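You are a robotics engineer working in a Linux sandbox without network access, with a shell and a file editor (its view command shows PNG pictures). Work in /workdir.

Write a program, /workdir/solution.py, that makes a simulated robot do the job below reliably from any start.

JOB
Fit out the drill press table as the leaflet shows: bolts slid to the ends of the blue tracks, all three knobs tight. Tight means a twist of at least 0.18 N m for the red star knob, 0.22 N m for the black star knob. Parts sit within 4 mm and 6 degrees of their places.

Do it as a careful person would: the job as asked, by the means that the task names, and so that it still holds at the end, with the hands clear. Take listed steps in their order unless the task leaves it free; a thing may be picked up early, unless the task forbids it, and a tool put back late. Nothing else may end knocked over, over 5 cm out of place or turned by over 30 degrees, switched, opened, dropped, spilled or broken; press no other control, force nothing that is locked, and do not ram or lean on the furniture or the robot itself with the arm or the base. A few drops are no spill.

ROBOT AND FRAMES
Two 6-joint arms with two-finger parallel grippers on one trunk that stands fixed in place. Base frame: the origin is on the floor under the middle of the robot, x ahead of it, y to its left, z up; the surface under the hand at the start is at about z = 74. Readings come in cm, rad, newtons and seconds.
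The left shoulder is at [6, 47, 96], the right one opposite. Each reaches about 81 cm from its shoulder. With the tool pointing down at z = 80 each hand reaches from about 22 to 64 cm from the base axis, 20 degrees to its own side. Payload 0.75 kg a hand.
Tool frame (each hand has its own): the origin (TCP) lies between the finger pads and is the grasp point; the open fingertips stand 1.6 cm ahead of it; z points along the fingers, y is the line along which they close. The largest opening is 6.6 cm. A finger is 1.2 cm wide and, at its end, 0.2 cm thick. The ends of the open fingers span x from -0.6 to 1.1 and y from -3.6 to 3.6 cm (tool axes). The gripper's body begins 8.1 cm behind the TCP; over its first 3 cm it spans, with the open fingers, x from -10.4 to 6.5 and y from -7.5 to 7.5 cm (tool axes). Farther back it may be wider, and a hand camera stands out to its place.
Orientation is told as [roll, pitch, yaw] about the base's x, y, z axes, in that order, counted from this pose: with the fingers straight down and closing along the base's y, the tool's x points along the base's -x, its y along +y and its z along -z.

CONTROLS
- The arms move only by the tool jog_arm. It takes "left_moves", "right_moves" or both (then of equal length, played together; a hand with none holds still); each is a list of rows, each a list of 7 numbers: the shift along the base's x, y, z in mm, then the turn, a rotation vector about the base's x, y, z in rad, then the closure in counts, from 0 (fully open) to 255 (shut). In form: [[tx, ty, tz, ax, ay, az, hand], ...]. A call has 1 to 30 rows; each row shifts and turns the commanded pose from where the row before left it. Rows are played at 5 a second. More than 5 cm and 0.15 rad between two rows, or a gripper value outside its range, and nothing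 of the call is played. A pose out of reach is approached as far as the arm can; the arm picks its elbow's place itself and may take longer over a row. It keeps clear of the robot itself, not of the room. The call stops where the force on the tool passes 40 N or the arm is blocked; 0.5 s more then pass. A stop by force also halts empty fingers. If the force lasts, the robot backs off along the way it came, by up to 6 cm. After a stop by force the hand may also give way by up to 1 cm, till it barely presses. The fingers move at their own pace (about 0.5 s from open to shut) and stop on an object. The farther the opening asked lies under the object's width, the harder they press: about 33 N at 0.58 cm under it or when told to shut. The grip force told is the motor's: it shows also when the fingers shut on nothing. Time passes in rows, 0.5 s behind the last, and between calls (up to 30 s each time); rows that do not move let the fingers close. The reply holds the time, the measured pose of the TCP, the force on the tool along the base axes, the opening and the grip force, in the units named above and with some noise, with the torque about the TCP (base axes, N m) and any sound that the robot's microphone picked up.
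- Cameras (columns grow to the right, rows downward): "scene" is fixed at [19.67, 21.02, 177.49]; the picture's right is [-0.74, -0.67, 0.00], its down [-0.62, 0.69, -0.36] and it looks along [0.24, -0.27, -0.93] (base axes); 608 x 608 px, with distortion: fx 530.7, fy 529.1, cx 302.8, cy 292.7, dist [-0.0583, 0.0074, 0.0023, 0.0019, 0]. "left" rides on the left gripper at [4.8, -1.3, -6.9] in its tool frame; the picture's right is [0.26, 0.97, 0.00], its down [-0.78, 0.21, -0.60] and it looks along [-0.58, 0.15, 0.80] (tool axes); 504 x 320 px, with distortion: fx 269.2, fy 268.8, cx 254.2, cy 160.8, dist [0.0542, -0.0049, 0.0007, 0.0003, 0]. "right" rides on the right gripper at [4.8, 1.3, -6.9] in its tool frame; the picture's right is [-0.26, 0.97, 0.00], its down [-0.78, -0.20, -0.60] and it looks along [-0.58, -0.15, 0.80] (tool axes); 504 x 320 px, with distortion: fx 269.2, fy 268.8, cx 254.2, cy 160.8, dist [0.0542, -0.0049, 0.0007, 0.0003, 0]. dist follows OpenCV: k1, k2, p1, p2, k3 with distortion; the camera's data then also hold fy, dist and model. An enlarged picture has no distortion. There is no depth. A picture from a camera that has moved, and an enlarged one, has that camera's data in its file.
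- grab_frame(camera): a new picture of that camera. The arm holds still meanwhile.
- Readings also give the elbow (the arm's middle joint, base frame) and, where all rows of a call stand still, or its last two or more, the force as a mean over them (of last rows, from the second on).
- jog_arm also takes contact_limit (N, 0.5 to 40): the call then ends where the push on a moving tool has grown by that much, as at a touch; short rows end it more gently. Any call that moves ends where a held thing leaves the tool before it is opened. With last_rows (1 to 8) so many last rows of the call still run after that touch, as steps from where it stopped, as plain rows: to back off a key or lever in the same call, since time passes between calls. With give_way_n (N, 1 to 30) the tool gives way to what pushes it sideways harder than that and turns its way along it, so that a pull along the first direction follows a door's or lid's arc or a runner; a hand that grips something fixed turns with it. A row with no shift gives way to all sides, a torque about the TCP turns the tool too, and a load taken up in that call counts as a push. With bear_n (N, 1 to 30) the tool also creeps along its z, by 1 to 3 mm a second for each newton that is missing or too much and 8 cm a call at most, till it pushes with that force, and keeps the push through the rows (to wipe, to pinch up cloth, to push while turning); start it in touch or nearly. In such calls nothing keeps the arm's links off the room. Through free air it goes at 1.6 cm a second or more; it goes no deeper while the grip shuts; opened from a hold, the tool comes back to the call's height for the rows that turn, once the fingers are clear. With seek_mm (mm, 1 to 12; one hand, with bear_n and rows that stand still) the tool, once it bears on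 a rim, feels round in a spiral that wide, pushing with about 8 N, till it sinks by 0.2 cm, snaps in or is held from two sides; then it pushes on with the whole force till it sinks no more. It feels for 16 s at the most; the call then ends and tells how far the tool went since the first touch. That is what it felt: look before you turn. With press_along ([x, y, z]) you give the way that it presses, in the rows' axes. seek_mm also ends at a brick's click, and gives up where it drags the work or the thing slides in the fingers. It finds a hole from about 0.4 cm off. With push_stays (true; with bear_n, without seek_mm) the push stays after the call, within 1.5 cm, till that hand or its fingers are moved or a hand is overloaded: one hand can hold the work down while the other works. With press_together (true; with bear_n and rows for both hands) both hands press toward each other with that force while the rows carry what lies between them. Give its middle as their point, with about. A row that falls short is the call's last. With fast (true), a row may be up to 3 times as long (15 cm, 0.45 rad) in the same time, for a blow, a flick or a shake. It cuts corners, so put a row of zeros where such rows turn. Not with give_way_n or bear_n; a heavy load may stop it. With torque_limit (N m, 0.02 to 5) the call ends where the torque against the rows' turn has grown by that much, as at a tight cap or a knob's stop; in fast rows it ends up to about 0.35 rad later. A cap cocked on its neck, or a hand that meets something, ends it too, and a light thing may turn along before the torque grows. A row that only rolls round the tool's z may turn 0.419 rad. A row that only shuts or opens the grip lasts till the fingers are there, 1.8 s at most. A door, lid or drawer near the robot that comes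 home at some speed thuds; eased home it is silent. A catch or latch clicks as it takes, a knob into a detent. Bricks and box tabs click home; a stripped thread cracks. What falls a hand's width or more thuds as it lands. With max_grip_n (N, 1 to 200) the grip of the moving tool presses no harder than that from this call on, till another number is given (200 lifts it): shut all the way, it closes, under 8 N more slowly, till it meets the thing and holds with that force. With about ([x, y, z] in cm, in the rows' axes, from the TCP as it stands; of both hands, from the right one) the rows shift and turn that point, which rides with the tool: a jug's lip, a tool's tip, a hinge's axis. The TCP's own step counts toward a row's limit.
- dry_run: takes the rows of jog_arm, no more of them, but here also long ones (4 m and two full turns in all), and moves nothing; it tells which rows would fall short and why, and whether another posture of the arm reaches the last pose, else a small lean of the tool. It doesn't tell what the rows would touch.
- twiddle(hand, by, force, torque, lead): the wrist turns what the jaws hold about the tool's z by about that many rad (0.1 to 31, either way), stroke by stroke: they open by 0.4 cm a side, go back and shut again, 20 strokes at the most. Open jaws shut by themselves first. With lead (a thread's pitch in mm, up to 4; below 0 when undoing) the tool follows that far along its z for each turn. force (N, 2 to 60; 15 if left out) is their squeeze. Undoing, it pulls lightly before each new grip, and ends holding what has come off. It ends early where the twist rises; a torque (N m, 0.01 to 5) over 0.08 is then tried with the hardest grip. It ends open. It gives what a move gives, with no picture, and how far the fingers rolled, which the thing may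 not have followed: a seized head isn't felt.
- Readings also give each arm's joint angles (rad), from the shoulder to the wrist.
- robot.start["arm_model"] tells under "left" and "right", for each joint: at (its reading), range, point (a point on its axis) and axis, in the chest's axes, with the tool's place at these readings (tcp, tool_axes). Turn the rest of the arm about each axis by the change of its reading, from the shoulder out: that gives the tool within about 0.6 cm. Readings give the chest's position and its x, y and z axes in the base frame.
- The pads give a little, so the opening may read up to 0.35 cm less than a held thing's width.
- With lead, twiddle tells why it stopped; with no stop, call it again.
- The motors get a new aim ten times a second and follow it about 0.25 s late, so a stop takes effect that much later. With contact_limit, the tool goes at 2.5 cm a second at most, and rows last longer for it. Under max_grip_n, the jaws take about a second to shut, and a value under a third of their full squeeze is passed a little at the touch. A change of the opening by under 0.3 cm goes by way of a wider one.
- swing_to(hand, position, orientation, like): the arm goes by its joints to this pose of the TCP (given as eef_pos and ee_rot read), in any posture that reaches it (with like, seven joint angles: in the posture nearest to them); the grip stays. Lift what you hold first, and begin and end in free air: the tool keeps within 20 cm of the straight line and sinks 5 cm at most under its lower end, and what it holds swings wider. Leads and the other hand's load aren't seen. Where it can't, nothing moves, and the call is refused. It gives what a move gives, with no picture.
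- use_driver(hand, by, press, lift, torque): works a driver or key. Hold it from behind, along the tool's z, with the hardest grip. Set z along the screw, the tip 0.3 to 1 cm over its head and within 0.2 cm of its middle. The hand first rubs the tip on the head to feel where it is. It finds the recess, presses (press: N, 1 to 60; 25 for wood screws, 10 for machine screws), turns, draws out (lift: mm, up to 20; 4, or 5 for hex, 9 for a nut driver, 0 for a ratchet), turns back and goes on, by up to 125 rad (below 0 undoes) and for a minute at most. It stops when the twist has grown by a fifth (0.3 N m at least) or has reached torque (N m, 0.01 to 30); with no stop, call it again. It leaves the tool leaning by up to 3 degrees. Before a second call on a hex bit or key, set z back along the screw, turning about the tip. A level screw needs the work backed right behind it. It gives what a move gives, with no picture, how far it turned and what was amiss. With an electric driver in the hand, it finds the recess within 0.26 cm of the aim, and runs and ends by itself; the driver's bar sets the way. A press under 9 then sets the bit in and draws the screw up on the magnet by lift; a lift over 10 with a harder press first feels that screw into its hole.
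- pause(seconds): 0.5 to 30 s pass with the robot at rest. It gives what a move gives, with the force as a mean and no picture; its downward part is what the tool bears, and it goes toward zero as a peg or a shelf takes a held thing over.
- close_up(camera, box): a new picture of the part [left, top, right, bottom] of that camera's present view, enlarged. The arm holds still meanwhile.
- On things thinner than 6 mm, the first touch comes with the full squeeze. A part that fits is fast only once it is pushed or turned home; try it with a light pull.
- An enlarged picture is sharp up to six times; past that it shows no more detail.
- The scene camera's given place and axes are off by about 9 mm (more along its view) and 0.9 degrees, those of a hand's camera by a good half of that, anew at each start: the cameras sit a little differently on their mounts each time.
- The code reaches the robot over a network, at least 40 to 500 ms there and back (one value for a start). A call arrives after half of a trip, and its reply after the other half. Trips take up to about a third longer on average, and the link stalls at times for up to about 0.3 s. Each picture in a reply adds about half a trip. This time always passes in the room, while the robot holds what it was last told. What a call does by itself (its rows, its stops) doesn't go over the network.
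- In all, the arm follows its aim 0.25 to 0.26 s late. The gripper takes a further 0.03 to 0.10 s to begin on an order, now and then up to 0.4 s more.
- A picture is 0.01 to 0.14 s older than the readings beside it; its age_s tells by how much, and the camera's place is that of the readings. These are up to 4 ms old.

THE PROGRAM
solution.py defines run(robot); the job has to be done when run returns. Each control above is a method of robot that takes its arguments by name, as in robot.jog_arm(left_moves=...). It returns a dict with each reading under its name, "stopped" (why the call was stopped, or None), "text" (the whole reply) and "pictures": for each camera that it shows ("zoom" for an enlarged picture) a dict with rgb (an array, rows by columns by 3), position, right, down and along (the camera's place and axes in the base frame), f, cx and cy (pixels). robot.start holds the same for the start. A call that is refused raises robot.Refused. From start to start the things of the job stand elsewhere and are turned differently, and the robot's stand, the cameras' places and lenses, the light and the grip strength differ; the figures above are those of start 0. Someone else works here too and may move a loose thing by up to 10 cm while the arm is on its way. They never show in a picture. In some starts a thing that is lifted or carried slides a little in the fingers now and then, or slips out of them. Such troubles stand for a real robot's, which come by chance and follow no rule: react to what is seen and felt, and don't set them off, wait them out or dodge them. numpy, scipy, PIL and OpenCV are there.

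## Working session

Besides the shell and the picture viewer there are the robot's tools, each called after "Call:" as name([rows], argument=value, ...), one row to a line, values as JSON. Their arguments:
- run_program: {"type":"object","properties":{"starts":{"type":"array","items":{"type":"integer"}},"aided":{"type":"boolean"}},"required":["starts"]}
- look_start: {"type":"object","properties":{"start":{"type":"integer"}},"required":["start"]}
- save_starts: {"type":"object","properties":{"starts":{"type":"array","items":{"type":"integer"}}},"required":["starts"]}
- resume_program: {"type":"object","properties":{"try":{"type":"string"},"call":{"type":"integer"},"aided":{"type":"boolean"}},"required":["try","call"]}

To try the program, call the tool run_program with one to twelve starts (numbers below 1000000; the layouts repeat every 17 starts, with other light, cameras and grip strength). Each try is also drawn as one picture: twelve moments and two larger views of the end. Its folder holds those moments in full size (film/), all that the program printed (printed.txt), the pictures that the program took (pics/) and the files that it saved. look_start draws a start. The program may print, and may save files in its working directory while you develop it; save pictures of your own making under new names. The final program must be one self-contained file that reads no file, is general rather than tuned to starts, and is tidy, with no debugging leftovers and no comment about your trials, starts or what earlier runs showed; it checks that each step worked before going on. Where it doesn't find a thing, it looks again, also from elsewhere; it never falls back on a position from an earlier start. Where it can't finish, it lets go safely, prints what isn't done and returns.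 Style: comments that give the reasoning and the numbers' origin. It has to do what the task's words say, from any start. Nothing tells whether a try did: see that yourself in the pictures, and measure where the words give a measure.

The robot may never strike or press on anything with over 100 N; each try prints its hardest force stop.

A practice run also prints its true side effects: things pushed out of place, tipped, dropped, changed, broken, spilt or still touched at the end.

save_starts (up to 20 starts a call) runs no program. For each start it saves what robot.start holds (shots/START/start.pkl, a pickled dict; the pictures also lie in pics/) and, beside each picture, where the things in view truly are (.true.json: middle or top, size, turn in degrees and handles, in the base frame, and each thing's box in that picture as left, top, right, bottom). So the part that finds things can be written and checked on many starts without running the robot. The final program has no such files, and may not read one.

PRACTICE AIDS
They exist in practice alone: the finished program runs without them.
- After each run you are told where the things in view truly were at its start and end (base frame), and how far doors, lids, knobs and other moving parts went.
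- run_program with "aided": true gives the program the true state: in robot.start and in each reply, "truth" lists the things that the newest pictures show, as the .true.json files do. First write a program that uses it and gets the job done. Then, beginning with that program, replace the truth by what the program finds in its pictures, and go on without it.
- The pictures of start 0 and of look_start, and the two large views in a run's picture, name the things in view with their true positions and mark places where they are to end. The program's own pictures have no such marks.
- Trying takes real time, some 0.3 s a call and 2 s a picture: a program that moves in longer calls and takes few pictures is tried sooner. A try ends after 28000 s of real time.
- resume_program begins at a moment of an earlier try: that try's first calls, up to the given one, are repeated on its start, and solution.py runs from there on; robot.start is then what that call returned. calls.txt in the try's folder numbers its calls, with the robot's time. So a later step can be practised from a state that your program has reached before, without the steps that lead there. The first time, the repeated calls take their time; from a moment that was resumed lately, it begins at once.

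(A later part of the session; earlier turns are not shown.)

```bash
cd /workdir && for r in 201 203 206; do echo == $r; grep -v 'tighten' runs/023_start$r/trace.txt | grep 'SPILL\|stand_up\|grasp.*fallen\|!!\|relocate\|stopped\|confirm.* 1\.[2-9].$' | sed -n '/SPILL/,$p' | sed 's/ t[0-9]*\]/]/; s/  */ /g; s/<[^>]*>$//' | cut -c1-150 | head -$([ $r = 206 ] && echo 44 || echo 13); done
```

```text
== 201
[126] SPILL bolt share 0.74 at [48.11 -8.24 80.77]
[129] !! Trying again: the bolt is not where it was. 
 confirm #170 fallen bolt1 [ 60.5 -36.5 74. ] 0.48 0.45 1.31
[177] stand_up guise 1 on None at [ 59.31 -36.67 74. ]; true [[56.0, -25.1, 77.2], -66.0, 0]
[177] !! Trying again: no hand can take the fallen bolt where it has to go. 
 confirm #203 fallen bolt1 [ 60.5 -36.5 74. ] 0.25 0.51 1.35
 confirm #209 fallen bolt1 [ 61.5 -34.5 75.41] 0.54 0.23 1.31
[209] stand_up guise 1 on None at [ 60.04 -36.36 74. ]; true [[56.0, -25.1, 77.2], -66.0, 0]
[209] !! Trying again: no hand can take the fallen bolt where it has to go. 
 confirm #253 fallen bolt1 [ 60.5 -36.5 74. ] 0.16 0.49 1.35
 confirm #259 fallen bolt1 [ 60. -36. 75.4] 0.33 0.43 1.33
[260] stand_up guise 1 on None at [ 59.11 -36.01 74. ]; true [[56.0, -25.1, 77.2], -66.0, 0]
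[260] !! Trying again: no hand can take the fallen bolt where it has to go. 
== 203
[52] SPILL black knob share 0.66 at [ 36.53 -17.93 81.3 ]
[55] !! Trying again: the black knob is not where it was. 
 confirm #61 black knob [ 34.5 -19. 74. ] 0.56 1.30
 confirm #73 fallen black knob3 [ 34.36 -18.6 74. ] 0.88 1.63
[73] stand_up guise 3 on None at [ 34.71 -18.59 74. ]; true [[35.1, -18.5, 75.1], 137.0, 180]
[83] grasp right fallen black knob False gap 5.97 lean 34 miss [ 0.87 -1.16 -5.91] 
[94] grasp right fallen black knob False gap 5.97 lean 34 miss [ 0.48 -1.36 -5.68] 
[105] grasp right fallen black knob False gap 5.97 lean 35 miss [ 0.51 -1.22 -5.93] 
[116] grasp right fallen black knob False gap 5.97 lean 34 miss [ 0.7 -1.18 -5.81] 
[116] !! Trying again: the fallen black knob could not be gripped. 
 confirm #135 fallen black knob3 [ 35.44 -18.18 74. ] 0.83 1.57
[135] stand_up guise 3 on None at [ 34.75 -18.64 74. ]; true [[35.1, -18.5, 75.1], 137.0, 180]
[145] grasp right fallen black knob False gap 6.00 lean 34 miss [ 0.55 -1.15 -5.77] 
== 206
[53] SPILL stop block share 0.00 at [30.42 32.91 81.5 ]
[56] !! Trying again: the stop block is not where it was. 
 confirm #61 stop block [30. 33. 74.] 1.00 1.87
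 confirm #61 fallen stop block1 [30.5 33. 74. ] 0.54 0.63 1.25
[62] relocate stop block bel [13.27 17.1 1.85] y-46 t0.1 | true-bel [ 0.11 -0.08 0.05] y0 tilt 0 
[98] SPILL black knob share 0.84 at [54.83 36.56 81.43]
[101] !! Trying again: the black knob is not where it was. 
 confirm #123 black knob [54.41 36.55 76.43] 0.89 1.79
[126] relocate black knob bel [12.63 -7.58 3.47] y-104 t0.1 | true-bel [0.06 0.14 0.03] y-0 tilt 0 
[158] SPILL bolt share 0.71 at [41.53 16.39 82.85]
[161] !! Trying again: the bolt is not where it was. 
 confirm #167 bolt [43. 15.5 74. ] 0.75 1.45
 confirm #171 fallen bolt1 [44.07 14.42 74. ] 0.88 0.29 1.62
 confirm #173 fallen bolt1 [43.09 15.38 76.4 ] 0.54 0.32 1.26
[173] stand_up guise 1 on None at [43.78 14.61 74. ]; true [[41.2, 16.2, 79.1], -88.0, 0]
[184] grasp left fallen bolt False gap 2.78 lean 9 miss [-0.22 -0.11 -0.08] 
[184] !! Trying again: no hand can take the fallen bolt where it has to go. 
 confirm #199 bolt [40.43 16.03 76.4 ] 0.84 1.37
[202] relocate bolt bel [-0.74 -7.14 5.1 ] y-12 t0.1 | true-bel [ 0.38 -1.19 0. ] y5 tilt 0 
[331] SPILL fence share 0.30 at [43.87 44.83 81.35]
[334] !! Trying again: the fence is not where it was. 
 confirm #344 fallen fence1 [45.5 47. 74. ] 0.49 0.01 0.52 0.53 1.33
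[351] stand_up guise 1 on None at [45.44 45.08 74. ]; true [[43.3, 44.7, 80.6], -154.0, 0]
[351] !! Trying again: no hand can take the fallen fence where it has to go. 
 confirm #359 fallen fence1 [44.5 46.5 74. ] 0.45 0.01 0.50 0.51 1.33
[366] stand_up guise 1 on None at [45.55 45.12 74. ]; true [[43.3, 44.7, 80.6], -154.0, 0]
[366] !! Trying again: no hand can take the fallen fence where it has to go. 
 confirm #374 fallen fence1 [44.5 46.5 74. ] 0.46 0.01 0.52 0.51 1.33
[381] stand_up guise 1 on None at [45.53 45.11 74. ]; true [[43.3, 44.7, 80.6], -154.0, 0]
[381] !! Trying again: no hand can take the fallen fence where it has to go. 
 confirm #389 fallen fence1 [44.5 46.5 74. ] 0.46 0.01 0.50 0.51 1.33
[396] stand_up guise 1 on None at [45.53 45.11 74. ]; true [[43.3, 44.7, 80.6], -154.0, 0]
[396] !! Trying again: no hand can take the fallen fence where it has to go. 
 confirm #404 fallen fence1 [44.5 46.5 74. ] 0.47 0.01 0.48 0.51 1.31
[411] stand_up guise 1 on None at [45.52 45.11 74. ]; true [[43.3, 44.7, 80.6], -154.0, 0]
[411] !! Trying again: no hand can take the fallen fence where it has to go. 
 confirm #419 fallen fence1 [44.5 46.5 74. ] 0.46 0.01 0.52 0.51 1.34
[426] stand_up guise 1 on None at [45.5 45.1 74. ]; true [[43.3, 44.7, 80.6], -154.0, 0]
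[426] !! Trying again: no hand can take the fallen fence where it has to go. 
 confirm #434 fallen fence1 [44.5 46.5 74. ] 0.46 0.01 0.50 0.51 1.33
[441] stand_up guise 1 on None at [45.5 45.11 74. ]; true [[43.3, 44.7, 80.6], -154.0, 0]
[441] !! Giving up: no hand can take the fallen fence where it has to go. 
```

```bash
cd /workdir && wc -l src/*.py && cat src/k_job.py
```

```text
   121 src/a_base.py
   172 src/b_solid.py
   123 src/c_parts.py
   212 src/d_edges.py
   166 src/dev.py
   176 src/e_belief.py
    28 src/exp13.py
    21 src/exp14.py
    23 src/exp15.py
    29 src/exp16.py
    65 src/exp6.py
    22 src/exp7.py
    25 src/exp8.py
    34 src/exp9.py
   328 src/f_arm.py
    87 src/g_search.py
   284 src/h_cell.py
   398 src/i_handle.py
   160 src/j_plan.py
   525 src/k_job.py
  2999 total


# ---------------------------------------------------------------- the job

WRIST = 2.62  # strokes of five sixths of a turn, within the last joint's range of 3.05
TIGHT = 0.4  # N m as read: the task's 0.22, the wrist's friction of up to 0.1, and some to spare


class Job(Planner):
    """The leaflet's steps."""

    def __init__(self, robot):
        super().__init__(robot)
        add, around = self.add, range(0, 360, 15)
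        # The table is gripped by the strip between its pocket and its front edge.
        strip = POCKET_Y - POCKET_WIDTH / 2 - TRACK_MOUTH
        self.table = add(Part, "table", TABLE, strip, (0, TRACK_MOUTH + strip / 2, 2.0), 1.55,
                         (0, 180))
        self.board = add(Thing, "hardware board", BOARD)
        self.fence = add(Fence, "fence", FENCE, 4.0, (0, 0, 2.6), 1.6, (0, 180), detour=2.0,
                         cants=CANTS)
        self.insert = add(Part, "insert", INSERT, 5.6, (0, 0, 1.1), 0.55, (0, 90, 180, 270))
        self.block = add(Part, "stop block", STOP_BLOCK, 3.6, (0, 0, 3.35), 2.5, (90, 270),
                         cants=CANTS)
        # A knob is held in two opposite hollows, on the axis that the wrist turns about.
        self.knobs = [add(Knob, name, shape, width, (0, 0, 1.55), 0.75, range(0, 360, 60), side=0)
                      for name, shape, width in [("black knob", BLACK_KNOB, 3.55)] * 2
                      + [("red knob", RED_KNOB, 2.65)]]
        self.bolts = [add(Bolt, "bolt", BOLT, 0.79, (0, 0, 4.6), 3.6, around, opening=2.8,
                          detour=3.0) for _ in range(2)]
        # A washer overhangs its rib on two sides; there the fingers get past it.
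        self.washers = [add(Washer, "washer", WASHER, 2.4, (0, 0, WASHER_TOP / 2), -0.42,
                            (60, 90, 120, 240, 270, 300), side=0.5, opening=3.8, detour=3.0)
                        for _ in range(2)]
        self.leaflet = add(Leaflet, "leaflet", LEAFLET)
        self.leaflet.convincing = 0.9  # its print is not modelled
        self.parts = [*self.bolts, self.insert, self.fence, *self.washers, *self.knobs[:2],
                      self.block, self.knobs[2]]
        self.undone = list(self.parts)
        for parts, places, z in ((self.bolts, BOLT_PLACES, BOLT_SEAT),
                                 (self.washers, WASHER_PLACES, RIB_TOP)):
            for part, x in zip(parts, places):
                part.put(shift(x, 0, z), part.resting(0.1) * (1, 1, 1, 1, 1, 0.5), self.board)
        self.prior = self.belief.P.copy()

    def assign_seats(self):
        """Of two like parts, the one that lies farther left goes to the track farther left."""
        def leftward(parts):
            return sorted(parts, key=lambda part: part.pose()[1, 3])

        table, fence = self.table, self.fence
        tracks = np.array([-TRACK_X, TRACK_X]) * (1 if table.pose()[1, 0] > 0 else -1)
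        fence_top = TABLE_TOP + FENCE_TOP - CHANNEL_FLOOR  # above a bolt's foot
        free = BOLT_LENGTH - fence_top  # of a bolt, above the fence
        for x, bolt, washer, knob in zip(tracks, leftward(self.bolts), leftward(self.washers),
                                         leftward(self.knobs[:2])):
            bolt.seat = Seat(table, shift(x, FENCE_Y, CHANNEL_FLOOR))
            bolt.entrance = Seat(table, shift(x, TRACK_MOUTH - HEAD_LENGTH / 2 - 0.3,
                                              (CHANNEL_FLOOR + CHANNEL_ROOF - HEAD_HEIGHT) / 2))
            washer.seat = Seat(bolt, shift(z=fence_top), free)
            knob.seat = Seat(bolt, shift(z=fence_top + WASHER_TOP), free - WASHER_TOP, upright=True)
        depth = TABLE_TOP - POCKET_FLOOR
        self.insert.seat = Seat(table, shift(0, POCKET_Y, POCKET_FLOOR), depth, depth)
        fence.seat = Seat(table, shift(0, FENCE_Y, TABLE_TOP), FENCE_TOP + free)
        # The block's legs meet the fence first, and its bore the stud 0.6 cm later.
        self.block.seat = Seat(fence, shift(STUD_X, 0, FENCE_TOP - BLOCK_ROOF), BLOCK_ROOF,
                               BLOCK_ROOF, trial=1.15)
        block_top = FENCE_TOP + BLOCK_TOP - BLOCK_ROOF
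        self.knobs[2].seat = Seat(fence, shift(STUD_X, 0, block_top), STUD_TOP - block_top,
                                  upright=True)

    # ---- getting ready

    def survey(self):
        """Find everything. Seeing the same things from the hands calibrates the arms."""
        # One thing mistaken bends all calibrations, so each try starts from nothing.
        self.belief.x, self.belief.P = np.zeros(len(self.prior)), self.prior.copy()
        loose = [thing for thing in self.things if not thing.parent and thing is not self.leaflet]
        for thing in loose:
            thing.known = False
        for arm in self.arms:
            self.park(arm)
        for arm in self.arms:
            if not any(self.calibrate(arm) for _ in range(3)):
                raise Failed(f"the {arm.side} camera does not show its fingers")
        self.find([self.leaflet], needed=False)
        self.find(loose)
        for arm in self.arms:
            own = min((self.fence, self.board),
                      key=lambda thing: norm(thing.pose()[:3, 3] - arm.chain.shoulder))
            for thing in (self.table, own):
                self.hover(arm, thing)
                picture = arm.picture()
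                slips = *thing.moves(), thing.resting(2)
                if self.fit(picture, thing, 0.5, slips, moved=0.55) is False:
                    raise Lost(thing)
                self.gauge(picture)
        self.assign_seats()

    def place_table(self):
        """Slide the table to where the hands reach its seats, after clearing the way."""
        for _ in range(8):
            way, blocking = self.route()
            if not blocking and not way.any():
                return
            for part in blocking:
                self.set_aside(part, *self.detours(part, way))
            if not blocking:
                self.pull(way)
        raise Failed("the table does not get to its place")

    def pull(self, way):
        """Slide the table along its way, as far as one hand reaches."""
        table = self.table
        places = spread_over(table.pose(), way)
        worst = np.maximum.accumulate(self.holding(table, places), 1)
        if np.isinf(worst[:, :3].min((0, 2))).any():
            return self.hook(way[:7][-1])
        arm, last = self.fetch(table, places, worst - 0.3 * np.arange(len(way))[:, None])
        if norm(step_of(inv(places[0]) @ table.pose())[:3]) < 1.5:
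            poses = spread_over(arm.pose(), way[:last + 1])
            if arm.follow([arm.joints_for(T) for T in poses], 1.5):
                lag = (poses[-1] - arm.pose())[:3, 3]  # the table's drag holds the hand back
                arm.proceed(shift(*lag[:2]) @ poses[-1], 1.5)
        T = table.pose()
        self.let_go(arm, Seat(None, level(*T[:2, 3], BENCH, yaw_of(T))), table.resting(0.7))
        self.hover(arm, table)
        self.spot(arm.picture(), table)

    def hook(self, by):
        """Drag the table with shut fingers in its pocket, when its front strip is out of reach."""
        table = self.table
        arm = self.nearest(table)
        self.hover(arm, table)
        self.spot(arm.picture(), table)
        place = apply(table.pose(), (0, POCKET_Y, POCKET_FLOOR + 0.3))
        poses = np.array([pointing(place, arm.bearing(place), lean) @ shift(*-TIP_ENDS.mean(0))
                          for lean in LEANS])
        strain = arm.chain.strain(poses)
        if np.isinf(strain.min()):
            raise Failed("the table is out of reach")
        T = poses[strain.argmin()]
        arm.grip(0)
        self.travel(arm, shift(z=3) @ T)
        arm.settle(T, TIP * UP, 0.2)
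        table.put(shift(*by) @ table.pose(), table.resting(1.5))
        arm.proceed(shift(*by + 2.3 * unit(by)) @ T, 1.5)  # the fingers start 2.3 cm from the wall
        arm.relax()
        arm.follow(arm.line(shift(z=4) @ arm.pose()), 1.5)
        arm.grip(OPENING)
        self.relocate(table)

    def set_aside(self, part, spots, costs):
        """Set a part down on the best of these spots."""
        table = self.table.pose()
        arm, k = self.fetch(part, shift(z=0.6) @ spots, costs)
        seat = (Seat(self.table, inv(table) @ spots[k]) if spots[k, 2, 3] > BENCH + 1
                else Seat(None, spots[k]))
        self.lower(arm, seat)
        self.let_go(arm, seat, part.resting(0.25))
        self.inspect(arm, part)

    def bring(self, part):
        """Get a part into a hand that can take it to its seat, if need be by a detour."""
        seat = part.entrance or part.seat
        for detours_made in range(3):
            targets = seat.pose(z=seat.entry + 0.5) @ part.turns
            seating = self.seating(part, self.table.pose()[None])[:, 0]
            direct = self.choose(part, targets, seating)[3] - part.detour - 2 * detours_made
            if direct < 0:
                break
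            spots, costs = self.detours(part, np.zeros((1, 3)))
            if direct <= self.choose(part, shift(z=0.6) @ spots, costs)[3]:
                break
            self.set_aside(part, spots, costs)
        return self.fetch(part, targets, seating)[0]

    # ---- the steps

    def feed(self, bolt):
        """Bring a bolt's head into the mouth of its track, and slide it on.

        The head has only 1 mm of play up and down. But its nose fits 3.5 mm deep
        between the lips. So it comes down through them at a slant, which leaves
        3 mm of play, lands on the channel's floor, and goes on from that height.
        """
        arm, seat = self.bring(bolt), bolt.entrance
        facing = self.aim(arm, seat, 0)

        def goal(forward, up):
            return seat.pose(0, forward, up) @ facing @ inv(bolt.local())

        def enters(T, least, tilt):
            """Go on to T. Whether the head has then come so far in, upright and under the lips."""
            arm.proceed(T, 0.5)
            with contextlib.suppress(Failed):
                self.watch(arm, seat, 8)
                miss = seat.miss(bolt)
                return miss[1] > least and abs(miss[2]) < 0.35 and norm(miss[3:5]) < tilt

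        mouth = seat.pose(y=HEAD_LENGTH / 2 + 1.5)[:3, 3]
        self.travel(arm, arm.drawn_in(goal(next(
            (y for y in (-0.7, 2, 4, 6) if arm.sees(goal(y, 4), mouth)), 9), 4)))
        self.watch(arm, seat)
        slant, foot = 0.6, bolt.local()[:3, 3]
        back = UP - slant * self.table.pose()[:3, 1]
        # The nose is at the mouth at 0.3 forward, and the floor at -0.1 up.
        for landing, press in ((0.68, 0.1), (0.68, 0), (0.55, 0.2), (0.85, -0.1), (0.68, 0.1)):
            arm.settle(goal(landing - 1.3 * slant, 1.2), foot, 0.1, back=back)
            self.watch(arm, seat, 8)
            depth = -0.4  # this presses on the floor with 2 N
            arm.glide(goal(landing, -0.1), foot, -0.1 - depth, back)
            if seat.miss(bolt)[2] > 0.08:  # the arm lags, or the head lies on the lips
                depth -= min(seat.miss(bolt)[2] + 0.1, 0.4)
                arm.proceed(goal(landing + 0.2, depth), 0.3)
            landed = seat.miss(bolt)[2]
            if abs(landed + 0.1) < 0.25:
                # A shoulder that turns back takes the push off by its friction. One that
                # goes on sinking does not, and the nose would stick and swing the bolt round.
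                if arm.joints_for(goal(1.9, landed))[1] > arm.q[1]:
                    arm.relax()
                    depth = landed - press
                deep = goal(3.5, depth)
                if enters(goal(1.9, depth), 1.1, 0.1) and enters(deep, 2.4, 0.17):
                    return self.slide(arm, deep)
            arm.follow(arm.line(arm.drawn_in(goal(-0.5, max(0, seat.miss(bolt)[2])))), 1.0)
        raise Failed("the bolt does not go into its track")

    def slide(self, arm, T):
        """Slide the held part along the tracks till the hand is at T, and let it stand there."""
        part = arm.held
        arm.proceed(T)
        short = min(part.seat.miss(part)[1], 0)
        self.let_go(arm, Seat(self.table, part.seat.local @ shift(y=short)),
                    SEATED * ((0.5, 3, 1, 3, 3, 3) if part.entrance else (0.5, 1, 1, 0.2, 0.2, 0.5)))
        self.inspect(arm, part)

    def push_home(self, part):
        """Slide a bolt, or the fence with both bolts, to the end of the tracks."""
        for pushes in range(4):
            if not part.engaged() or part.seated() and (pushes or part.short() < 0.2):
                return
            along = self.table.pose()[:3, 1]
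            places = spread_over(part.pose(), np.outer(
                np.linspace(0, -part.seat.miss(part)[1], 8), along))
            worst = np.maximum.accumulate(self.holding(part, places), 1)
            arm, last = self.fetch(part, places, worst - 0.5 * np.arange(8)[:, None])
            # Aiming 0.6 cm too far presses it home with 3 N, less than slides the table.
            left = (0.6 - part.seat.miss(part)[1]) * last / 7
            self.slide(arm, shift(*left * along) @ arm.pose())

    def fit_bolt(self, bolt):
        if not bolt.engaged():
            self.feed(bolt)
        self.push_home(bolt)

    def fit_plain(self, part):
        if part.parent in self.arms or not (part.seated() or part.engaged()):
            arm = self.bring(part)
            self.lower(arm, part.seat)
            self.let_go(arm, part.seat)
            self.inspect(arm, part)

    def fit_fence(self, fence):
        self.fit_plain(fence)
        if fence.engaged():
            for bolt in self.bolts:  # from now on they go where the fence goes
                bolt.put(inv(fence.seat.local) @ bolt.seat.local, SEATED * (0.5, 0.5, 1, 1, 1, 1),
                         fence)
            self.push_home(fence)

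    @staticmethod
    def stroke(arm, push):
        """Turn the held knob on, to the wrist's end or till it resists. True once it is tight."""
        goal = arm.joints_for(shift(*push - 0.1 * UP) @ arm.pose())  # it sinks by the pitch
        goal[5] = WRIST
        for _ in range(4):
            if arm.q[5] > WRIST or arm.follow([goal], torque_limit=0.12) and arm.twist() < 0.15:
                break
            # The twist then grows by 1 N m to the radian, and reads up to 0.05 N m off.
            twists = [0.0, 0.0]
            while (arm.q[5] < WRIST + 0.3 and len(twists) < 40
                   and (len(twists) < 7 or max(twists[-2:]) > 0.12)):
                arm.roll(0.04 if twists[-1] < 0.28 else 0.02)
                twists.append(arm.twist())
                # A twist that levels off just short of it means a weak grip slipping round.
                if np.mean(twists[-3:]) > TIGHT or sum(twists[-12:]) / 12 > 0.8 * TIGHT:
                    return True
        return False

    def regrip(self, arm):
        """Let the knob stand on its thread, turn the wrist back above it, and take it again."""
        knob, seat = arm.held, arm.held.seat
        height = np.clip(seat.miss(knob)[2], 0, seat.entry)
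        arm.relax()
        self.release(arm, Seat(seat.host, seat.local @ shift(z=height)),
                     SEATED * (1, 1, 5, 2, 2, 3), OPENING)
        arm.follow(arm.line(shift(z=1.6) @ arm.pose()), 1.5)
        arm.roll(-np.round((arm.q[5] + WRIST) / knob.shape.period) * knob.shape.period)
        arm.anchor(arm.q)
        picture = arm.picture()
        self.table.loosen(self.table.resting(0.3))
        self.spot(picture, seat.host, needed=False)
        if not self.fit(picture, knob, 0.3, np.outer((0, 1), [0.3, 0.3, 0.3, 0.05, 0.05, 0.2]),
                        moved=0.55):
            raise Lost(knob)
        knob.grip = min(np.flatnonzero(~knob.leaning), key=lambda grip: norm(
            arm.miss(knob.pose() @ knob.grips[grip], knob.pad())[3:]))
        arm.settle(knob.pose() @ knob.grips[knob.grip], knob.pad(), (0.1, 0.1, 0.2), 3)
        if not self.shut(arm, knob):
            raise Lost(knob)

    def caught(self, arm):
        """Whether the held knob stays down on its thread under a light pull."""
        knob, seat, down = arm.held, arm.held.seat, arm.pose()
        arm.follow(arm.line(shift(z=0.8) @ down), 0.5)
        # The table may rise with it. That counts as the hand's error, and is forgotten again.
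        before = self.state(knob)
        arm.loosen([0.15, 0.15, 0.3, 0.01, 0.01, 0.003])
        with contextlib.suppress(Failed):  # then the readings alone have to tell
            self.watch(arm, seat, 2 * knob.shape.radius + 8)
        miss = seat.miss(knob)
        self.restore(knob, before)
        if miss[2] > seat.entry + 0.3 or norm(miss[:2]) > 0.38:  # a bolt has 2 mm of play
            return False
        arm.follow(arm.line(down), 0.5)
        return True

    def start_thread(self, knob):
        arm = self.bring(knob)
        for _ in range(4):
            self.lower(arm, knob.seat)
            if knob.depth() > 1.5:  # the fingertips are above the lobes' widest part
                self.set_all_aside()
                raise Failed(f"the {knob.name} has slid too far down in the fingers")
            self.stroke(arm, -0.2 * UP)
            if self.caught(arm):
                return arm
        raise Failed(f"the {knob.name} does not catch its thread")

    def take_hold(self, knob):
        """Grip a knob that is on its thread."""
        here = knob.pose()[None]
        return self.fetch(knob, here, self.holding(knob, here, upright=True))[0]

    def tighten(self, knob, push=lambda: 0.0):
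        """Screw a knob down, leaning on it towards the tracks' ends by push() cm, or 5 N a cm."""
        arm = self.take_hold(knob) if knob.engaged() else self.start_thread(knob)
        for _ in range(20):  # twice as many strokes as the thread is long
            if arm.q[5] > WRIST - 0.5:
                self.regrip(arm)
            if self.stroke(arm, push() * self.table.pose()[:3, 1]):
                self.let_go(arm, knob.seat, SEATED * (1, 1, 1, 1, 1, 20))
                return self.inspect(arm, knob)
        raise Failed(f"the {knob.name} does not get tight")

    def fit_knob(self, knob):
        """Till a black knob is tight, any stroke may slide its end of the fence back."""
        def push():
            if first and not fence.seated():
                raise Failed("the fence has slid back")
            return 0.3 + 1.5 * np.clip(fence.short(track), 0, 0.4)

        if knob.shape is RED_KNOB:
            return self.tighten(knob)
        fence, first, track = self.fence, knob is self.knobs[0], [knob.seat.on_table()[0, 3]]
        for tries in range(3):
            if tries:  # it has clamped the fence out of place
                self.take_hold(knob).roll(-2.0)
                self.free_hands()
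            if (first or tries) and knob.parent not in self.arms:
                self.push_home(fence)
            self.tighten(knob, push)
            if (fence.short() if first else fence.short(track)) < 0.31:
                return

    def fit_part(self, part):
        steps = {Bolt: self.fit_bolt, Fence: self.fit_fence, Knob: self.fit_knob}
        steps.get(type(part), self.fit_plain)(part)
        if not part.seated():
            raise Failed(f"the {part.name} does not sit in its place")
        self.undone.remove(part)

    # ---- when a step fails

    def righting(self, fallen):
        """Poses in which to let a fallen part go, and the strain of holding it there.

        It is turned back over a free spot, so far that it comes down on its foot. Where
        the hand cannot lean enough for that, it is first carried elsewhere as it lies.
        """
        spots, costs = self.detours(fallen.part, np.zeros((1, 3)), fallen)
        onward = costs.min((0, 2))
        some = np.random.default_rng(0).permutation(np.flatnonzero(np.isfinite(onward)))[:400]
        raised, flat = spots[some] @ fallen.raised, spots[some] @ fallen.flat
        turning, carrying = (self.holding(fallen, poses, margin=1.4) for poses in (raised, flat))
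        turning += onward[some, None]
        anywhere = level(50, 0, BENCH, 0) @ fallen.raised @ fallen.grips
        turning[..., [not self.has_room(fallen, T, np.zeros((0, 3))) for T in anywhere]] = np.inf
        later = (carrying + turning.min(1, keepdims=True, initial=np.inf)).min((0, 2))
        return np.r_[raised, flat], np.concatenate([turning, carrying + later[:, None] + 3], 1)

    def stand_up(self, fallen):
        """Take a fallen part one step towards standing. It then has to be found again."""
        def face(T):
            fallen.put(T, fallen.resting(0.15), fallen.parent)
            return self.choose(fallen, targets, costs)[3]

        targets, costs = self.righting(fallen)
        if fallen.parent not in self.arms:
            face(min(fallen.local() @ fallen.turns, key=face))
        arm, k = self.fetch(fallen, targets, costs)
        T = targets[k] @ inv(fallen.local())
        self.travel(arm, arm.drawn_in(shift(z=4) @ T))
        arm.settle(shift(z=0.7) @ T, fallen.pad())
        arm.glide(T, fallen.pad(), 0.1)
        arm.relax()
        for guise in (fallen, fallen.part):
            guise.put(level(*targets[k, :2, 3], BENCH, 0), guise.resting(1))
            arm.held, guise.known = None, False
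        arm.grip(fallen.opening)
        arm.follow(arm.line(arm.drawn_in(arm.pose() @ shift(z=-4))), 1.5)
        arm.grip(OPENING)

    def retrieve(self, part):
        """Search for a part that may have fallen, and get it back on its foot."""
        if len(part.guises) == 1:
            part.guises += [self.add(Toppled, part, *way) for way in TUMBLES.get(part.shape, ())]
        if part is self.fence:  # one of its ends may rest on something
            part.slant = np.array([0, 0, 1, 0.02, 0.08, 0])
        for _ in range(6):
            self.find([part], again=True)
            if part.known:
                return
            self.stand_up(next(guise for guise in part.guises if guise.known))
        raise Failed(f"the {part.name} does not stay upright")

    def relocate(self, thing):
        """Find a thing again: where it was thought to be, in its seat, or anywhere."""
        def put_in(place):
            thing.put(place.local, thing.resting(0.15), place.host)
            return thing

        before, here = thing.pose(), Seat(thing.parent, thing.local())
        handled = thing in self.parts and thing.origin
        if not (thing.known and self.recognise(thing)):
            places = []
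            if thing.parent:  # what it lies on may have been taken for being where it is not
                self.find(thing.supports()[-1:], again=True, needed=False)
                places.append(here)
            if handled and norm(thing.seat.miss(thing)[:2]) < 3:
                places.append(thing.seat)
            if not any(self.recognise(put_in(place)) for place in places):
                if handled:
                    self.retrieve(put_in(here))
                else:
                    self.find([put_in(here)], again=True)
        if norm((thing.pose() - before)[:3, 3]) < 0.7:
            thing.least -= 0.08  # it was there all along, and may merely show badly

    def recover(self):
        """Let go of what cannot be lifted, and find again whatever is in doubt."""
        self.free_hands()
        for thing in (self.table, self.board, *self.parts):
            if thing.doubted and thing.parent not in self.arms:
                self.relocate(thing)

    def free_hands(self):
        for arm in self.arms:
            part = arm.held
            if not part:
                arm.grip(OPENING)
            elif isinstance(part, Toppled):
                self.stand_up(part)
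            elif part is self.table or part.engaged():
                host = part.seat and part.seat.host
                self.let_go(arm, Seat(host, inv(host.pose()) @ part.pose() if host
                                      else part.pose()), part.resting(0.3))

    def set_all_aside(self):
        for arm in self.arms:
            if arm.held:
                self.set_aside(arm.held, *self.detours(arm.held, np.zeros((1, 3))))

    def attempt(self, step, *details):
        """Do a step, with up to seven more tries. Every third one begins with a new grip."""
        for failures in range(8):
            try:
                if failures:
                    self.recover()
                if failures in (3, 6):
                    self.set_all_aside()
                return step(*details)
            except Failed as trouble:
                if failures == 7:
                    raise
                print(f"Trying again: {trouble}.")

    def do(self):
        self.attempt(self.survey)
        self.attempt(self.place_table)
        for part in self.parts:
            self.attempt(self.fit_part, part)
        if self.fence.short() > 0.4:
            self.undone.append(self.fence)

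    def withdraw(self):
        """Set down whatever a hand still holds, and fold both arms."""
        with contextlib.suppress(Failed, self.robot.Refused):
            self.free_hands()
            self.set_all_aside()
        for arm in self.arms:
            with contextlib.suppress(Failed, self.robot.Refused):
                self.park(arm)


def run(robot):
    job = Job(robot)
    try:
        job.do()
    except (Failed, robot.Refused) as trouble:
        print(f"Giving up: {trouble}.")
    job.withdraw()
    print("Not done: " + ", ".join(part.name for part in job.undone) if job.undone
          else "All parts are in place and the knobs are tight.")
```

```bash
cd /workdir && cat src/i_handle.py
```

```text
# ---------------------------------------------------------------- picking and placing

LEANS = np.radians([0, 10, 18, 25, 31, 36])  # a leaning tool reaches up to 12 cm farther
# A part with only one pair of faces to grip may lie where leaning gains nothing. Canted
# across those faces, the tool reaches 4 cm farther; that is good enough to fetch it closer.
CANTS = (0, 0.2, -0.2)
SEATED = np.array([0.1, 0.1, 0.03, 0.005, 0.005, 0.02])  # the play of a part in its seat
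# What a held part may have done between the pads, along and about level axes with y
# through the pads: nothing, slid straight down, shifted a little, swung, and all that by far.
SLIPS = np.array([[0.012, 0.001, 0.012, 0.0003, 0.003, 0.0003],
                  [0.02, 0.01, 0.45, 0.004, 0.01, 0.004],
                  [0.3, 0.02, 0.3, 0.008, 0.08, 0.008],
                  [0.05, 0.01, 0.05, 0.004, 0.25, 0.004],
                  [0.9, 0.06, 0.9, 0.024, 0.24, 0.024]])
# Where to aim in turn, in cm, when a part does not go in: within the fits' chamfers.
FEELERS = 0.12 * np.array([(0, 0), (0, 0), (1, 0), (-1, 0), (0, 1), (0, -1)])


class Part(Thing):
    """A thing that is handled, and the ways in which the fingers may hold it.

    The pads close over width, on the point middle, side cm to the camera's side
    of the TCP. The fingertips then reach down to the height toe. Setting the
    part down on its way counts as much as detour in strain.
    """

    def __init__(self, belief, name, shape, width, middle, toe, headings, side=0.3,
                 opening=OPENING, detour=1.0, cants=(0,), leans=LEANS):
        self.width, self.opening, self.detour = width, opening, detour
        cant, heading, lean = np.array(list(itertools.product(cants, headings, leans))).T
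        bite = (middle[2] - toe - ((TIP_ENDS[:, :1] - side) * np.sin(lean)).max(0)) / np.cos(lean)
        self.usual = np.array(middle), toe, np.array(
            [pointing(middle, h, a) @ pose(turn([c, 0, 0])) @ shift(-side, 0, b - TIP)
             for h, a, c, b in zip(np.radians(heading), lean, cant, bite)])
        self.leaning, self.canted = lean > 0, cant != 0
        self.turns = np.array([level(0, 0, 0, a) for a in np.arange(0, 6.2, shape.period)])
        self.seat = self.entrance = None  # where it belongs, and where it is put in
        self.grip = self.origin = None  # the number of the last grip, and where that took it from
        super().__init__(belief, name, shape)

    def put(self, base, spread, parent=None):
        super().put(base, spread, parent)
        if not isinstance(parent, Arm):
            (middle, toe, grips), up = self.usual, self.higher()
            self.middle, self.toe, self.grips = middle + up * UP, toe + up, shift(z=up) @ grips

    def on_board(self):
        """Whether it is in a pocket of the board or on one of its ribs."""
        return (isinstance(self.parent, Thing) and self.parent.shape is BOARD
                and abs(self.base[2, 3] - BOARD_TOP) > 0.4)

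    def higher(self):
        """How much higher than usual it is gripped here. Only the board leaves room below."""
        return 0 if self.on_board() else max(0, -self.usual[1] - 0.03)

    def drop(self):
        """It has left the fingers. Unless something has guided it, it may be anywhere below."""
        T, origin = self.pose(), self.origin
        if self.engaged():
            self.put(inv(self.seat.host.pose()) @ T, self.resting(0.3), self.seat.host)
        elif origin.host and origin.host.shape is BOARD and norm(origin.miss(self)[:2]) < 2:
            self.put(origin.local, self.resting(0.2), origin.host)
        else:
            self.put(level(*T[:2, 3], BENCH, yaw_of(T)), self.resting(1))
            self.known = False

    def depth(self):
        """The height above its foot to which the fingertips that hold it now reach down."""
        return apply(inv(self.local()), TIP_ENDS)[:, 2].min()

    def pad(self):
        """The point of the tool that grips it."""
        return apply(inv(self.grips[self.grip]), self.middle)

    def askew(self, yaw):
        """How much of a turn counts. A star or a ring may be turned anyhow."""
        return wrap(yaw, self.shape.period) * (self.shape.period > 1.1)

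    def mishap(self):
        """The spread of its pose if it has shifted or tipped as it was let go of."""
        return np.array([0.05, 0.05, 0.4, 0.1, 0.1, 0.05]) if self.seated() else self.moves()[1]

    def engaged(self):
        """Whether it is caught in its seat, and so cannot be lifted."""
        return False

    def seated(self):
        """Whether it is in its seat, with room to spare on the task's 4 mm and 6 degrees."""
        miss = self.seat.miss(self)  # its tilt shows poorly, but a tilted part would stand proud
        return norm(miss[:3]) < 0.3 and abs(miss[5]) < 0.08


class Washer(Part):
    def engaged(self):
        x, y, z = self.seat.miss(self)[:3]
        return np.hypot(x, y) < 0.4 and -0.5 < z < self.seat.entry - WASHER_TOP

    def seated(self):
        """Once it is round its bolt, its own weight or the knob takes it down."""
        return self.engaged()


class Knob(Part):
    def engaged(self):
        x, y, z = self.seat.miss(self)[:3]
        return np.hypot(x, y) < 0.4 and -0.5 < z < self.seat.entry


class Bolt(Part):
    def engaged(self):
        if not self.seat:
            return False
        x, y, z = self.seat.miss(self)[:3]
        return np.hypot(x, z) < 0.5 and 0.5 > y > TRACK_MOUTH - FENCE_Y - 0.5

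    def short(self):
        return -self.seat.miss(self)[1]

    def seated(self):
        """The track sets its turn, and the fence will stand it upright."""
        return norm(self.seat.miss(self)[:3]) < 0.3 and self.short() < 0.17

    def higher(self):
        """Pushed along the track by its top, it would tip and jam."""
        return -1.8 * self.engaged()

    def moves(self):
        """Its pocket holds it, and so does the fence. In the track it can only slide."""
        still, nudged = super().moves()
        if isinstance(self.parent, Fence):
            return still / 4, still
        return still, (self.resting(0.15) if self.on_board() else
                       self.resting(0.05) + (0, 3, 0, 0, 0, 0) if self.engaged() else nudged)

    def mishap(self):
        return self.moves()[1]


class Fence(Part):
    def engaged(self):
        """So near to its place, it can only be down with the bolts in its holes."""
        if not self.seat:
            return False
        x, y, z = self.seat.miss(self)[:3]
        return np.hypot(x, z) < 0.8 and -3 < y < 0.8

    def short(self, tracks=(-TRACK_X, TRACK_X)):
        """How far the worst of its bolts in these tracks is from the track's end."""
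        miss = self.seat.miss(self)
        return -min(miss[1] + x * miss[5] for x in tracks)

    def seated(self):
        return self.engaged() and self.short() < 0.29

    def moves(self):
        still, nudged = super().moves()
        return (still * (0.3, 1, 1, 1, 1, 1), nudged * (0.03, 0.6, 1, 1, 1, 0.6)
                ) if self.engaged() else (still, nudged)

    def mishap(self):
        return self.moves()[1]


# How parts may lie after a fall: spun about their own z, then tilted about the level y. Then
# how far the hand turns them back, all in degrees, and the point and width that it grips.
TUMBLES = {
    FENCE: [(spin, 90, 65, (STUD_X, 0, 4.85), 0.58) for spin in (90, -90)],
    BOLT: [(0, 93, 86, (0, 0, 4.4), 0.79)],
    STOP_BLOCK: [(0, 90, 70, (-1.3, 2.65, 0.8), 1.1), (90, 90, 65, (0, 2.6, 2.5), 3.6),
                 (0, 180, 70, (0, 2.65, 0.5), 1.1)],
    BLACK_KNOB: [(90, tilt, min(tilt - 12, 90), (0, 0, 1.5), 4.0) for tilt in (52, 90, 180)],
    RED_KNOB: [(90, tilt, min(tilt - 12, 88), (0, 0, 1.5), 3.0) for tilt in (64, 90, 180)],
}


class Toppled(Part):
    """Stands in for a part while that lies tipped over."""

    def __init__(self, belief, part, spin, tilt, back, hold, width):
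        def lying(angle):
            T = pose(turn([0, np.radians(angle), 0])) @ spun
            points = np.concatenate([Tipped(s, T).corners for s in part.shape.solids if not s.cut])
            low, high = points.min(0), points.max(0)
            return shift(*-(low + high)[:2] / 2, -low[2]) @ T

        spun = level(0, 0, 0, np.radians(spin))
        shape = Shape([Tipped(solid, lying(tilt)) for solid in part.shape.solids],
                      part.shape.period if tilt == 180 else 2 * np.pi)
        middle = apply(lying(tilt), hold)
        # At a lean of over 40 degrees, the hand would be on the bench before its fingertips.
        super().__init__(belief, "fallen " + part.name, shape, width, middle,
                         max(0, middle[2] - 0.8), (0, 180), side=0.45,
                         opening=min(width + 2, OPENING), leans=np.radians(range(-39, 40, 6)))
        self.part, self.seat = part, part.seat
        # Its poses on a spot that is meant for the part: as it lies, and turned back.
        self.flat, self.raised = inv(spun), inv(spun) @ lying(tilt - back) @ inv(lying(tilt))


class Seat:
    """A place on a host, or on the bench.

    A part meets it entry cm above the place, and is clearly in trial cm further
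    down. Beside the place, the host rises ground cm above the part's foot.
    """

    def __init__(self, host, local, entry=0.0, ground=0.0, trial=0.5, upright=False):
        self.host, self.local, self.upright = host, local, upright
        self.entry, self.ground, self.trial = entry, ground, trial

    def pose(self, x=0.0, y=0.0, z=0.0):
        return (self.host.pose() if self.host else np.eye(4)) @ self.local @ shift(x, y, z)

    def on_table(self):
        """Its pose in the table's axes, once its host is in place."""
        return self.host.seat.on_table() @ self.local if self.host.seat else self.local

    def miss(self, part):
        """How far a part is shifted and turned from here."""
        T = inv(self.pose()) @ part.pose()
        return step_of(T @ level(0, 0, 0, part.askew(yaw_of(T)) - yaw_of(T)))


class Handler(Cell):
    """Picks parts up and sets them down, guided by the hand's camera."""

    def holding(self, part, places, upright=False, margin=0.7):
        """The strain of holding a part at these places: by arm, place and grip."""
        poses = places[..., None, :, :] @ part.grips
        cost = np.array([arm.chain.strain(poses, margin) for arm in self.arms])
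        return np.where(part.leaning & upright, np.inf, cost + 2 * part.canted)

    def has_room(self, part, T, points):
        return self.clearance(T, part.opening, points) > 0.75

    def picking(self, part):
        """The strain of taking hold of a part, by arm and grip; endless where there is no room."""
        here, points = part.pose(), self.obstacles()
        cost = self.holding(part, here)
        if part.parent in self.arms:
            cost[:] = np.inf
            cost[self.arms.index(part.parent), part.grip] = 0
        else:
            cost[:, [not self.has_room(part, here @ grip, points) for grip in part.grips]] = np.inf
        return cost

    def choose(self, part, targets, costs):
        """The best arm, target and grip for which there is room, and their cost.

        The costs are those of holding the part at the targets: by arm, target and grip.
        """
        total, points = costs + self.picking(part)[:, None], self.obstacles(part)
        for index in np.argsort(total, None)[:min(600, np.isfinite(total).sum())]:
            a, target, g = np.unravel_index(index, total.shape)
            T = shift(z=max(0, -part.toe)) @ targets[target] @ part.grips[g]
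            if self.has_room(part, T, points):
                return self.arms[a], target, g, total.flat[index]
        return None, None, None, np.inf

    def fetch(self, part, targets, costs):
        """Pick a part up for the best of the targets. Returns the arm and the target's number."""
        for _ in range(4):
            arm, target, grip = self.choose(part, targets, costs)[:3]
            if not arm:
                raise Failed(f"no hand can take the {part.name} where it has to go")
            part.grip = grip
            if arm.held or self.grasp(arm, part):
                return arm, target
        raise Failed(f"the {part.name} could not be gripped")

    def grasp(self, arm, part):
        """Shut the fingers on a part. False if it was elsewhere, or they missed it."""
        planned, grip, pad = part.pose(), part.grips[part.grip], part.pad()

        def stayed():
            moved = step_of(inv(planned) @ part.pose())
            return norm(moved[:3]) < 1.2 and abs(moved[5]) < 0.25

        self.travel(arm, arm.drawn_in(planned @ grip @ shift(1.5, 0, -7)))
        arm.grip(part.opening)
        self.spot(arm.picture(), part)
        if not stayed():
            return False
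        # Look again with the fingertips just above it, where little is left to go wrong.
        arm.settle(shift(z=part.shape.high[2] - part.toe + 0.9) @ part.pose() @ grip, pad, 0.15)
        self.spot(arm.picture(apply(part.pose(), part.middle), 2 * part.shape.radius + 4),
                  part, close=True)
        if not stayed():
            return False
        arm.settle(part.pose() @ grip, pad, (0.14, 0.14, 0.1), 3)
        if norm(arm.miss(part.pose() @ grip, pad)[:3]) > 0.3 or not self.shut(arm, part):
            return False
        # How it sits in the fingers is measured before the lift, so that a slip will show.
        self.fit(arm.picture(apply(part.pose(), part.middle), 2 * part.shape.radius + 4), part, 0.55)
        return True

    @staticmethod
    def shut(arm, part):
        """If the fingers meet the part, it rides in the hand from now on, squared up by the pads."""
        arm.grip(0)
        if not -0.5 < arm.gap - part.width < 0.5:
            arm.grip(part.opening)
            return False
        seen, grip = inv(arm.pose()) @ part.pose(), part.grips[part.grip]
        held = pose(turn([0, turn_of((seen @ grip)[:3, :3])[1], 0]) @ grip[:3, :3].T)
        held[:3, 3] = apply(seen, part.middle) * (1, 0, 1) - held[:3, :3] @ part.middle
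        arm.held, part.origin = part, Seat(part.parent, part.local())
        part.put(held, np.zeros(6), arm)
        part.loosen([0.1, 0.04, 0.05, 0.015 + 0.1 * part.canted[part.grip], 0.02, 0.03],
                    arm.pose() @ shift(*part.pad()))
        return True

    def watch(self, arm, seat, size=None):
        """Look at the held part and at its seat, since either may have moved."""
        part = arm.held
        picture = arm.picture(apply(part.pose(), part.shape.high[2] / 3 * UP) if size else None, size)
        pads = level(*apply(arm.pose(), part.pad()), np.arctan2(*arm.pose()[:2, 1] * (-1, 1)))
        if (not self.fit(picture, part, part.least, SLIPS, pads, moved=0.55)
                and seat in (part.seat, part.entrance)):  # it can be set aside without that
            raise Failed(f"the {part.name} is not to be made out in the hand")
        if seat.host:
            self.spot(picture, seat.host, close=bool(size), needed=False)

    def aim(self, arm, seat, lift):
        """Of the part's turns that look alike, the one that is held best above its seat."""
        poses = seat.pose(z=lift) @ arm.held.turns @ inv(arm.held.local())
        costs = arm.chain.strain(poses)
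        if np.isinf(costs.min()):
            raise Failed(f"the hand does not reach the {arm.held.name}'s place")
        return arm.held.turns[costs.argmin()]

    def lower(self, arm, seat):
        """Guide the held part into its seat, down to where it is to be let go."""
        part, size = arm.held, 2 * arm.held.shape.radius + 4
        facing = self.aim(arm, seat, seat.entry)

        def goal(height, aside=(0, 0)):
            return seat.pose(*aside, height) @ facing @ inv(part.local())

        def below(height):
            self.watch(arm, seat, size)
            miss = seat.miss(part)
            within = 0.2 if seat.upright else 0.45  # 2 mm off, a knob skates on its thread's end
            return miss[2] < height and (norm(miss[:2]) < within or not seat.entry)

        self.travel(arm, arm.drawn_in(goal(seat.entry + 4)))
        self.watch(arm, seat)
        for aside in FEELERS:
            arm.settle(goal(seat.entry + 0.7, aside), part.local()[:3, 3])
            self.watch(arm, seat, size)
            # A knob stops on its thread, all else before the fingertips touch down.
            end = seat.entry - 0.1 if seat.upright else max(0, seat.ground + 0.07 - part.depth())
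            depth = min(seat.entry - end + 0.1, seat.trial)
            arm.glide(goal(seat.entry, aside), part.local()[:3, 3], depth)
            if not seat.entry or seat.upright:
                if below(end + 0.35):
                    return
            elif below(seat.entry - max(depth - 0.3, 0.17)):
                if depth < seat.trial:
                    return
                arm.proceed(goal(end - 0.1, aside))
                if below(end + 0.4):
                    return
        raise Failed(f"the {part.name} does not go into its place")

    @staticmethod
    def release(arm, seat, spread, gap):
        """Open the fingers; the part should now lie in this seat."""
        part = arm.held
        arm.held, part.doubted = None, True
        yaw = yaw_of(inv(seat.pose()) @ part.pose())
        part.put(seat.local @ level(0, 0, 0, yaw - part.askew(yaw)), spread, seat.host)
        arm.grip(gap)

    def let_go(self, arm, seat, spread=SEATED):
        # Fingertips that reach below a part may touch its seat, and would drag that along.
        below = arm.held.toe < 0
        if not below:
            arm.relax()
        self.release(arm, seat, spread, arm.held.width + (0.7 if below else 1.6))
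        arm.follow(arm.line(shift(z=4) @ arm.pose()), 1.5)
        arm.grip(OPENING)

    def inspect(self, arm, part):
        """Measure where a part has come to lie, in a close-up with it just above the fingertips."""
        middle = apply(part.pose(), part.shape.high[2] / 2 * UP)
        x, _, z = apply(inv(arm.pose()), middle)
        far = max(z + 1.5, part.shape.radius + 4)
        arm.follow(arm.line(arm.drawn_in(arm.pose() @ shift(x + 0.36 * far - 2.3, 0, z - far))))
        if part.parent:  # only a wide picture tells whether the table has been pushed along
            self.table.loosen(self.table.resting(0.3))
            self.spot(arm.picture(), part.parent, needed=False)
        picture = arm.picture(middle, 2 * part.shape.radius + 6)
        for support in part.supports()[::-1] or [self.table]:
            self.fit(picture, support, 0.55)
        if not self.fit(picture, part, 0.5, (np.zeros(6), part.mishap()), moved=0.6):
            raise Lost(part)
```

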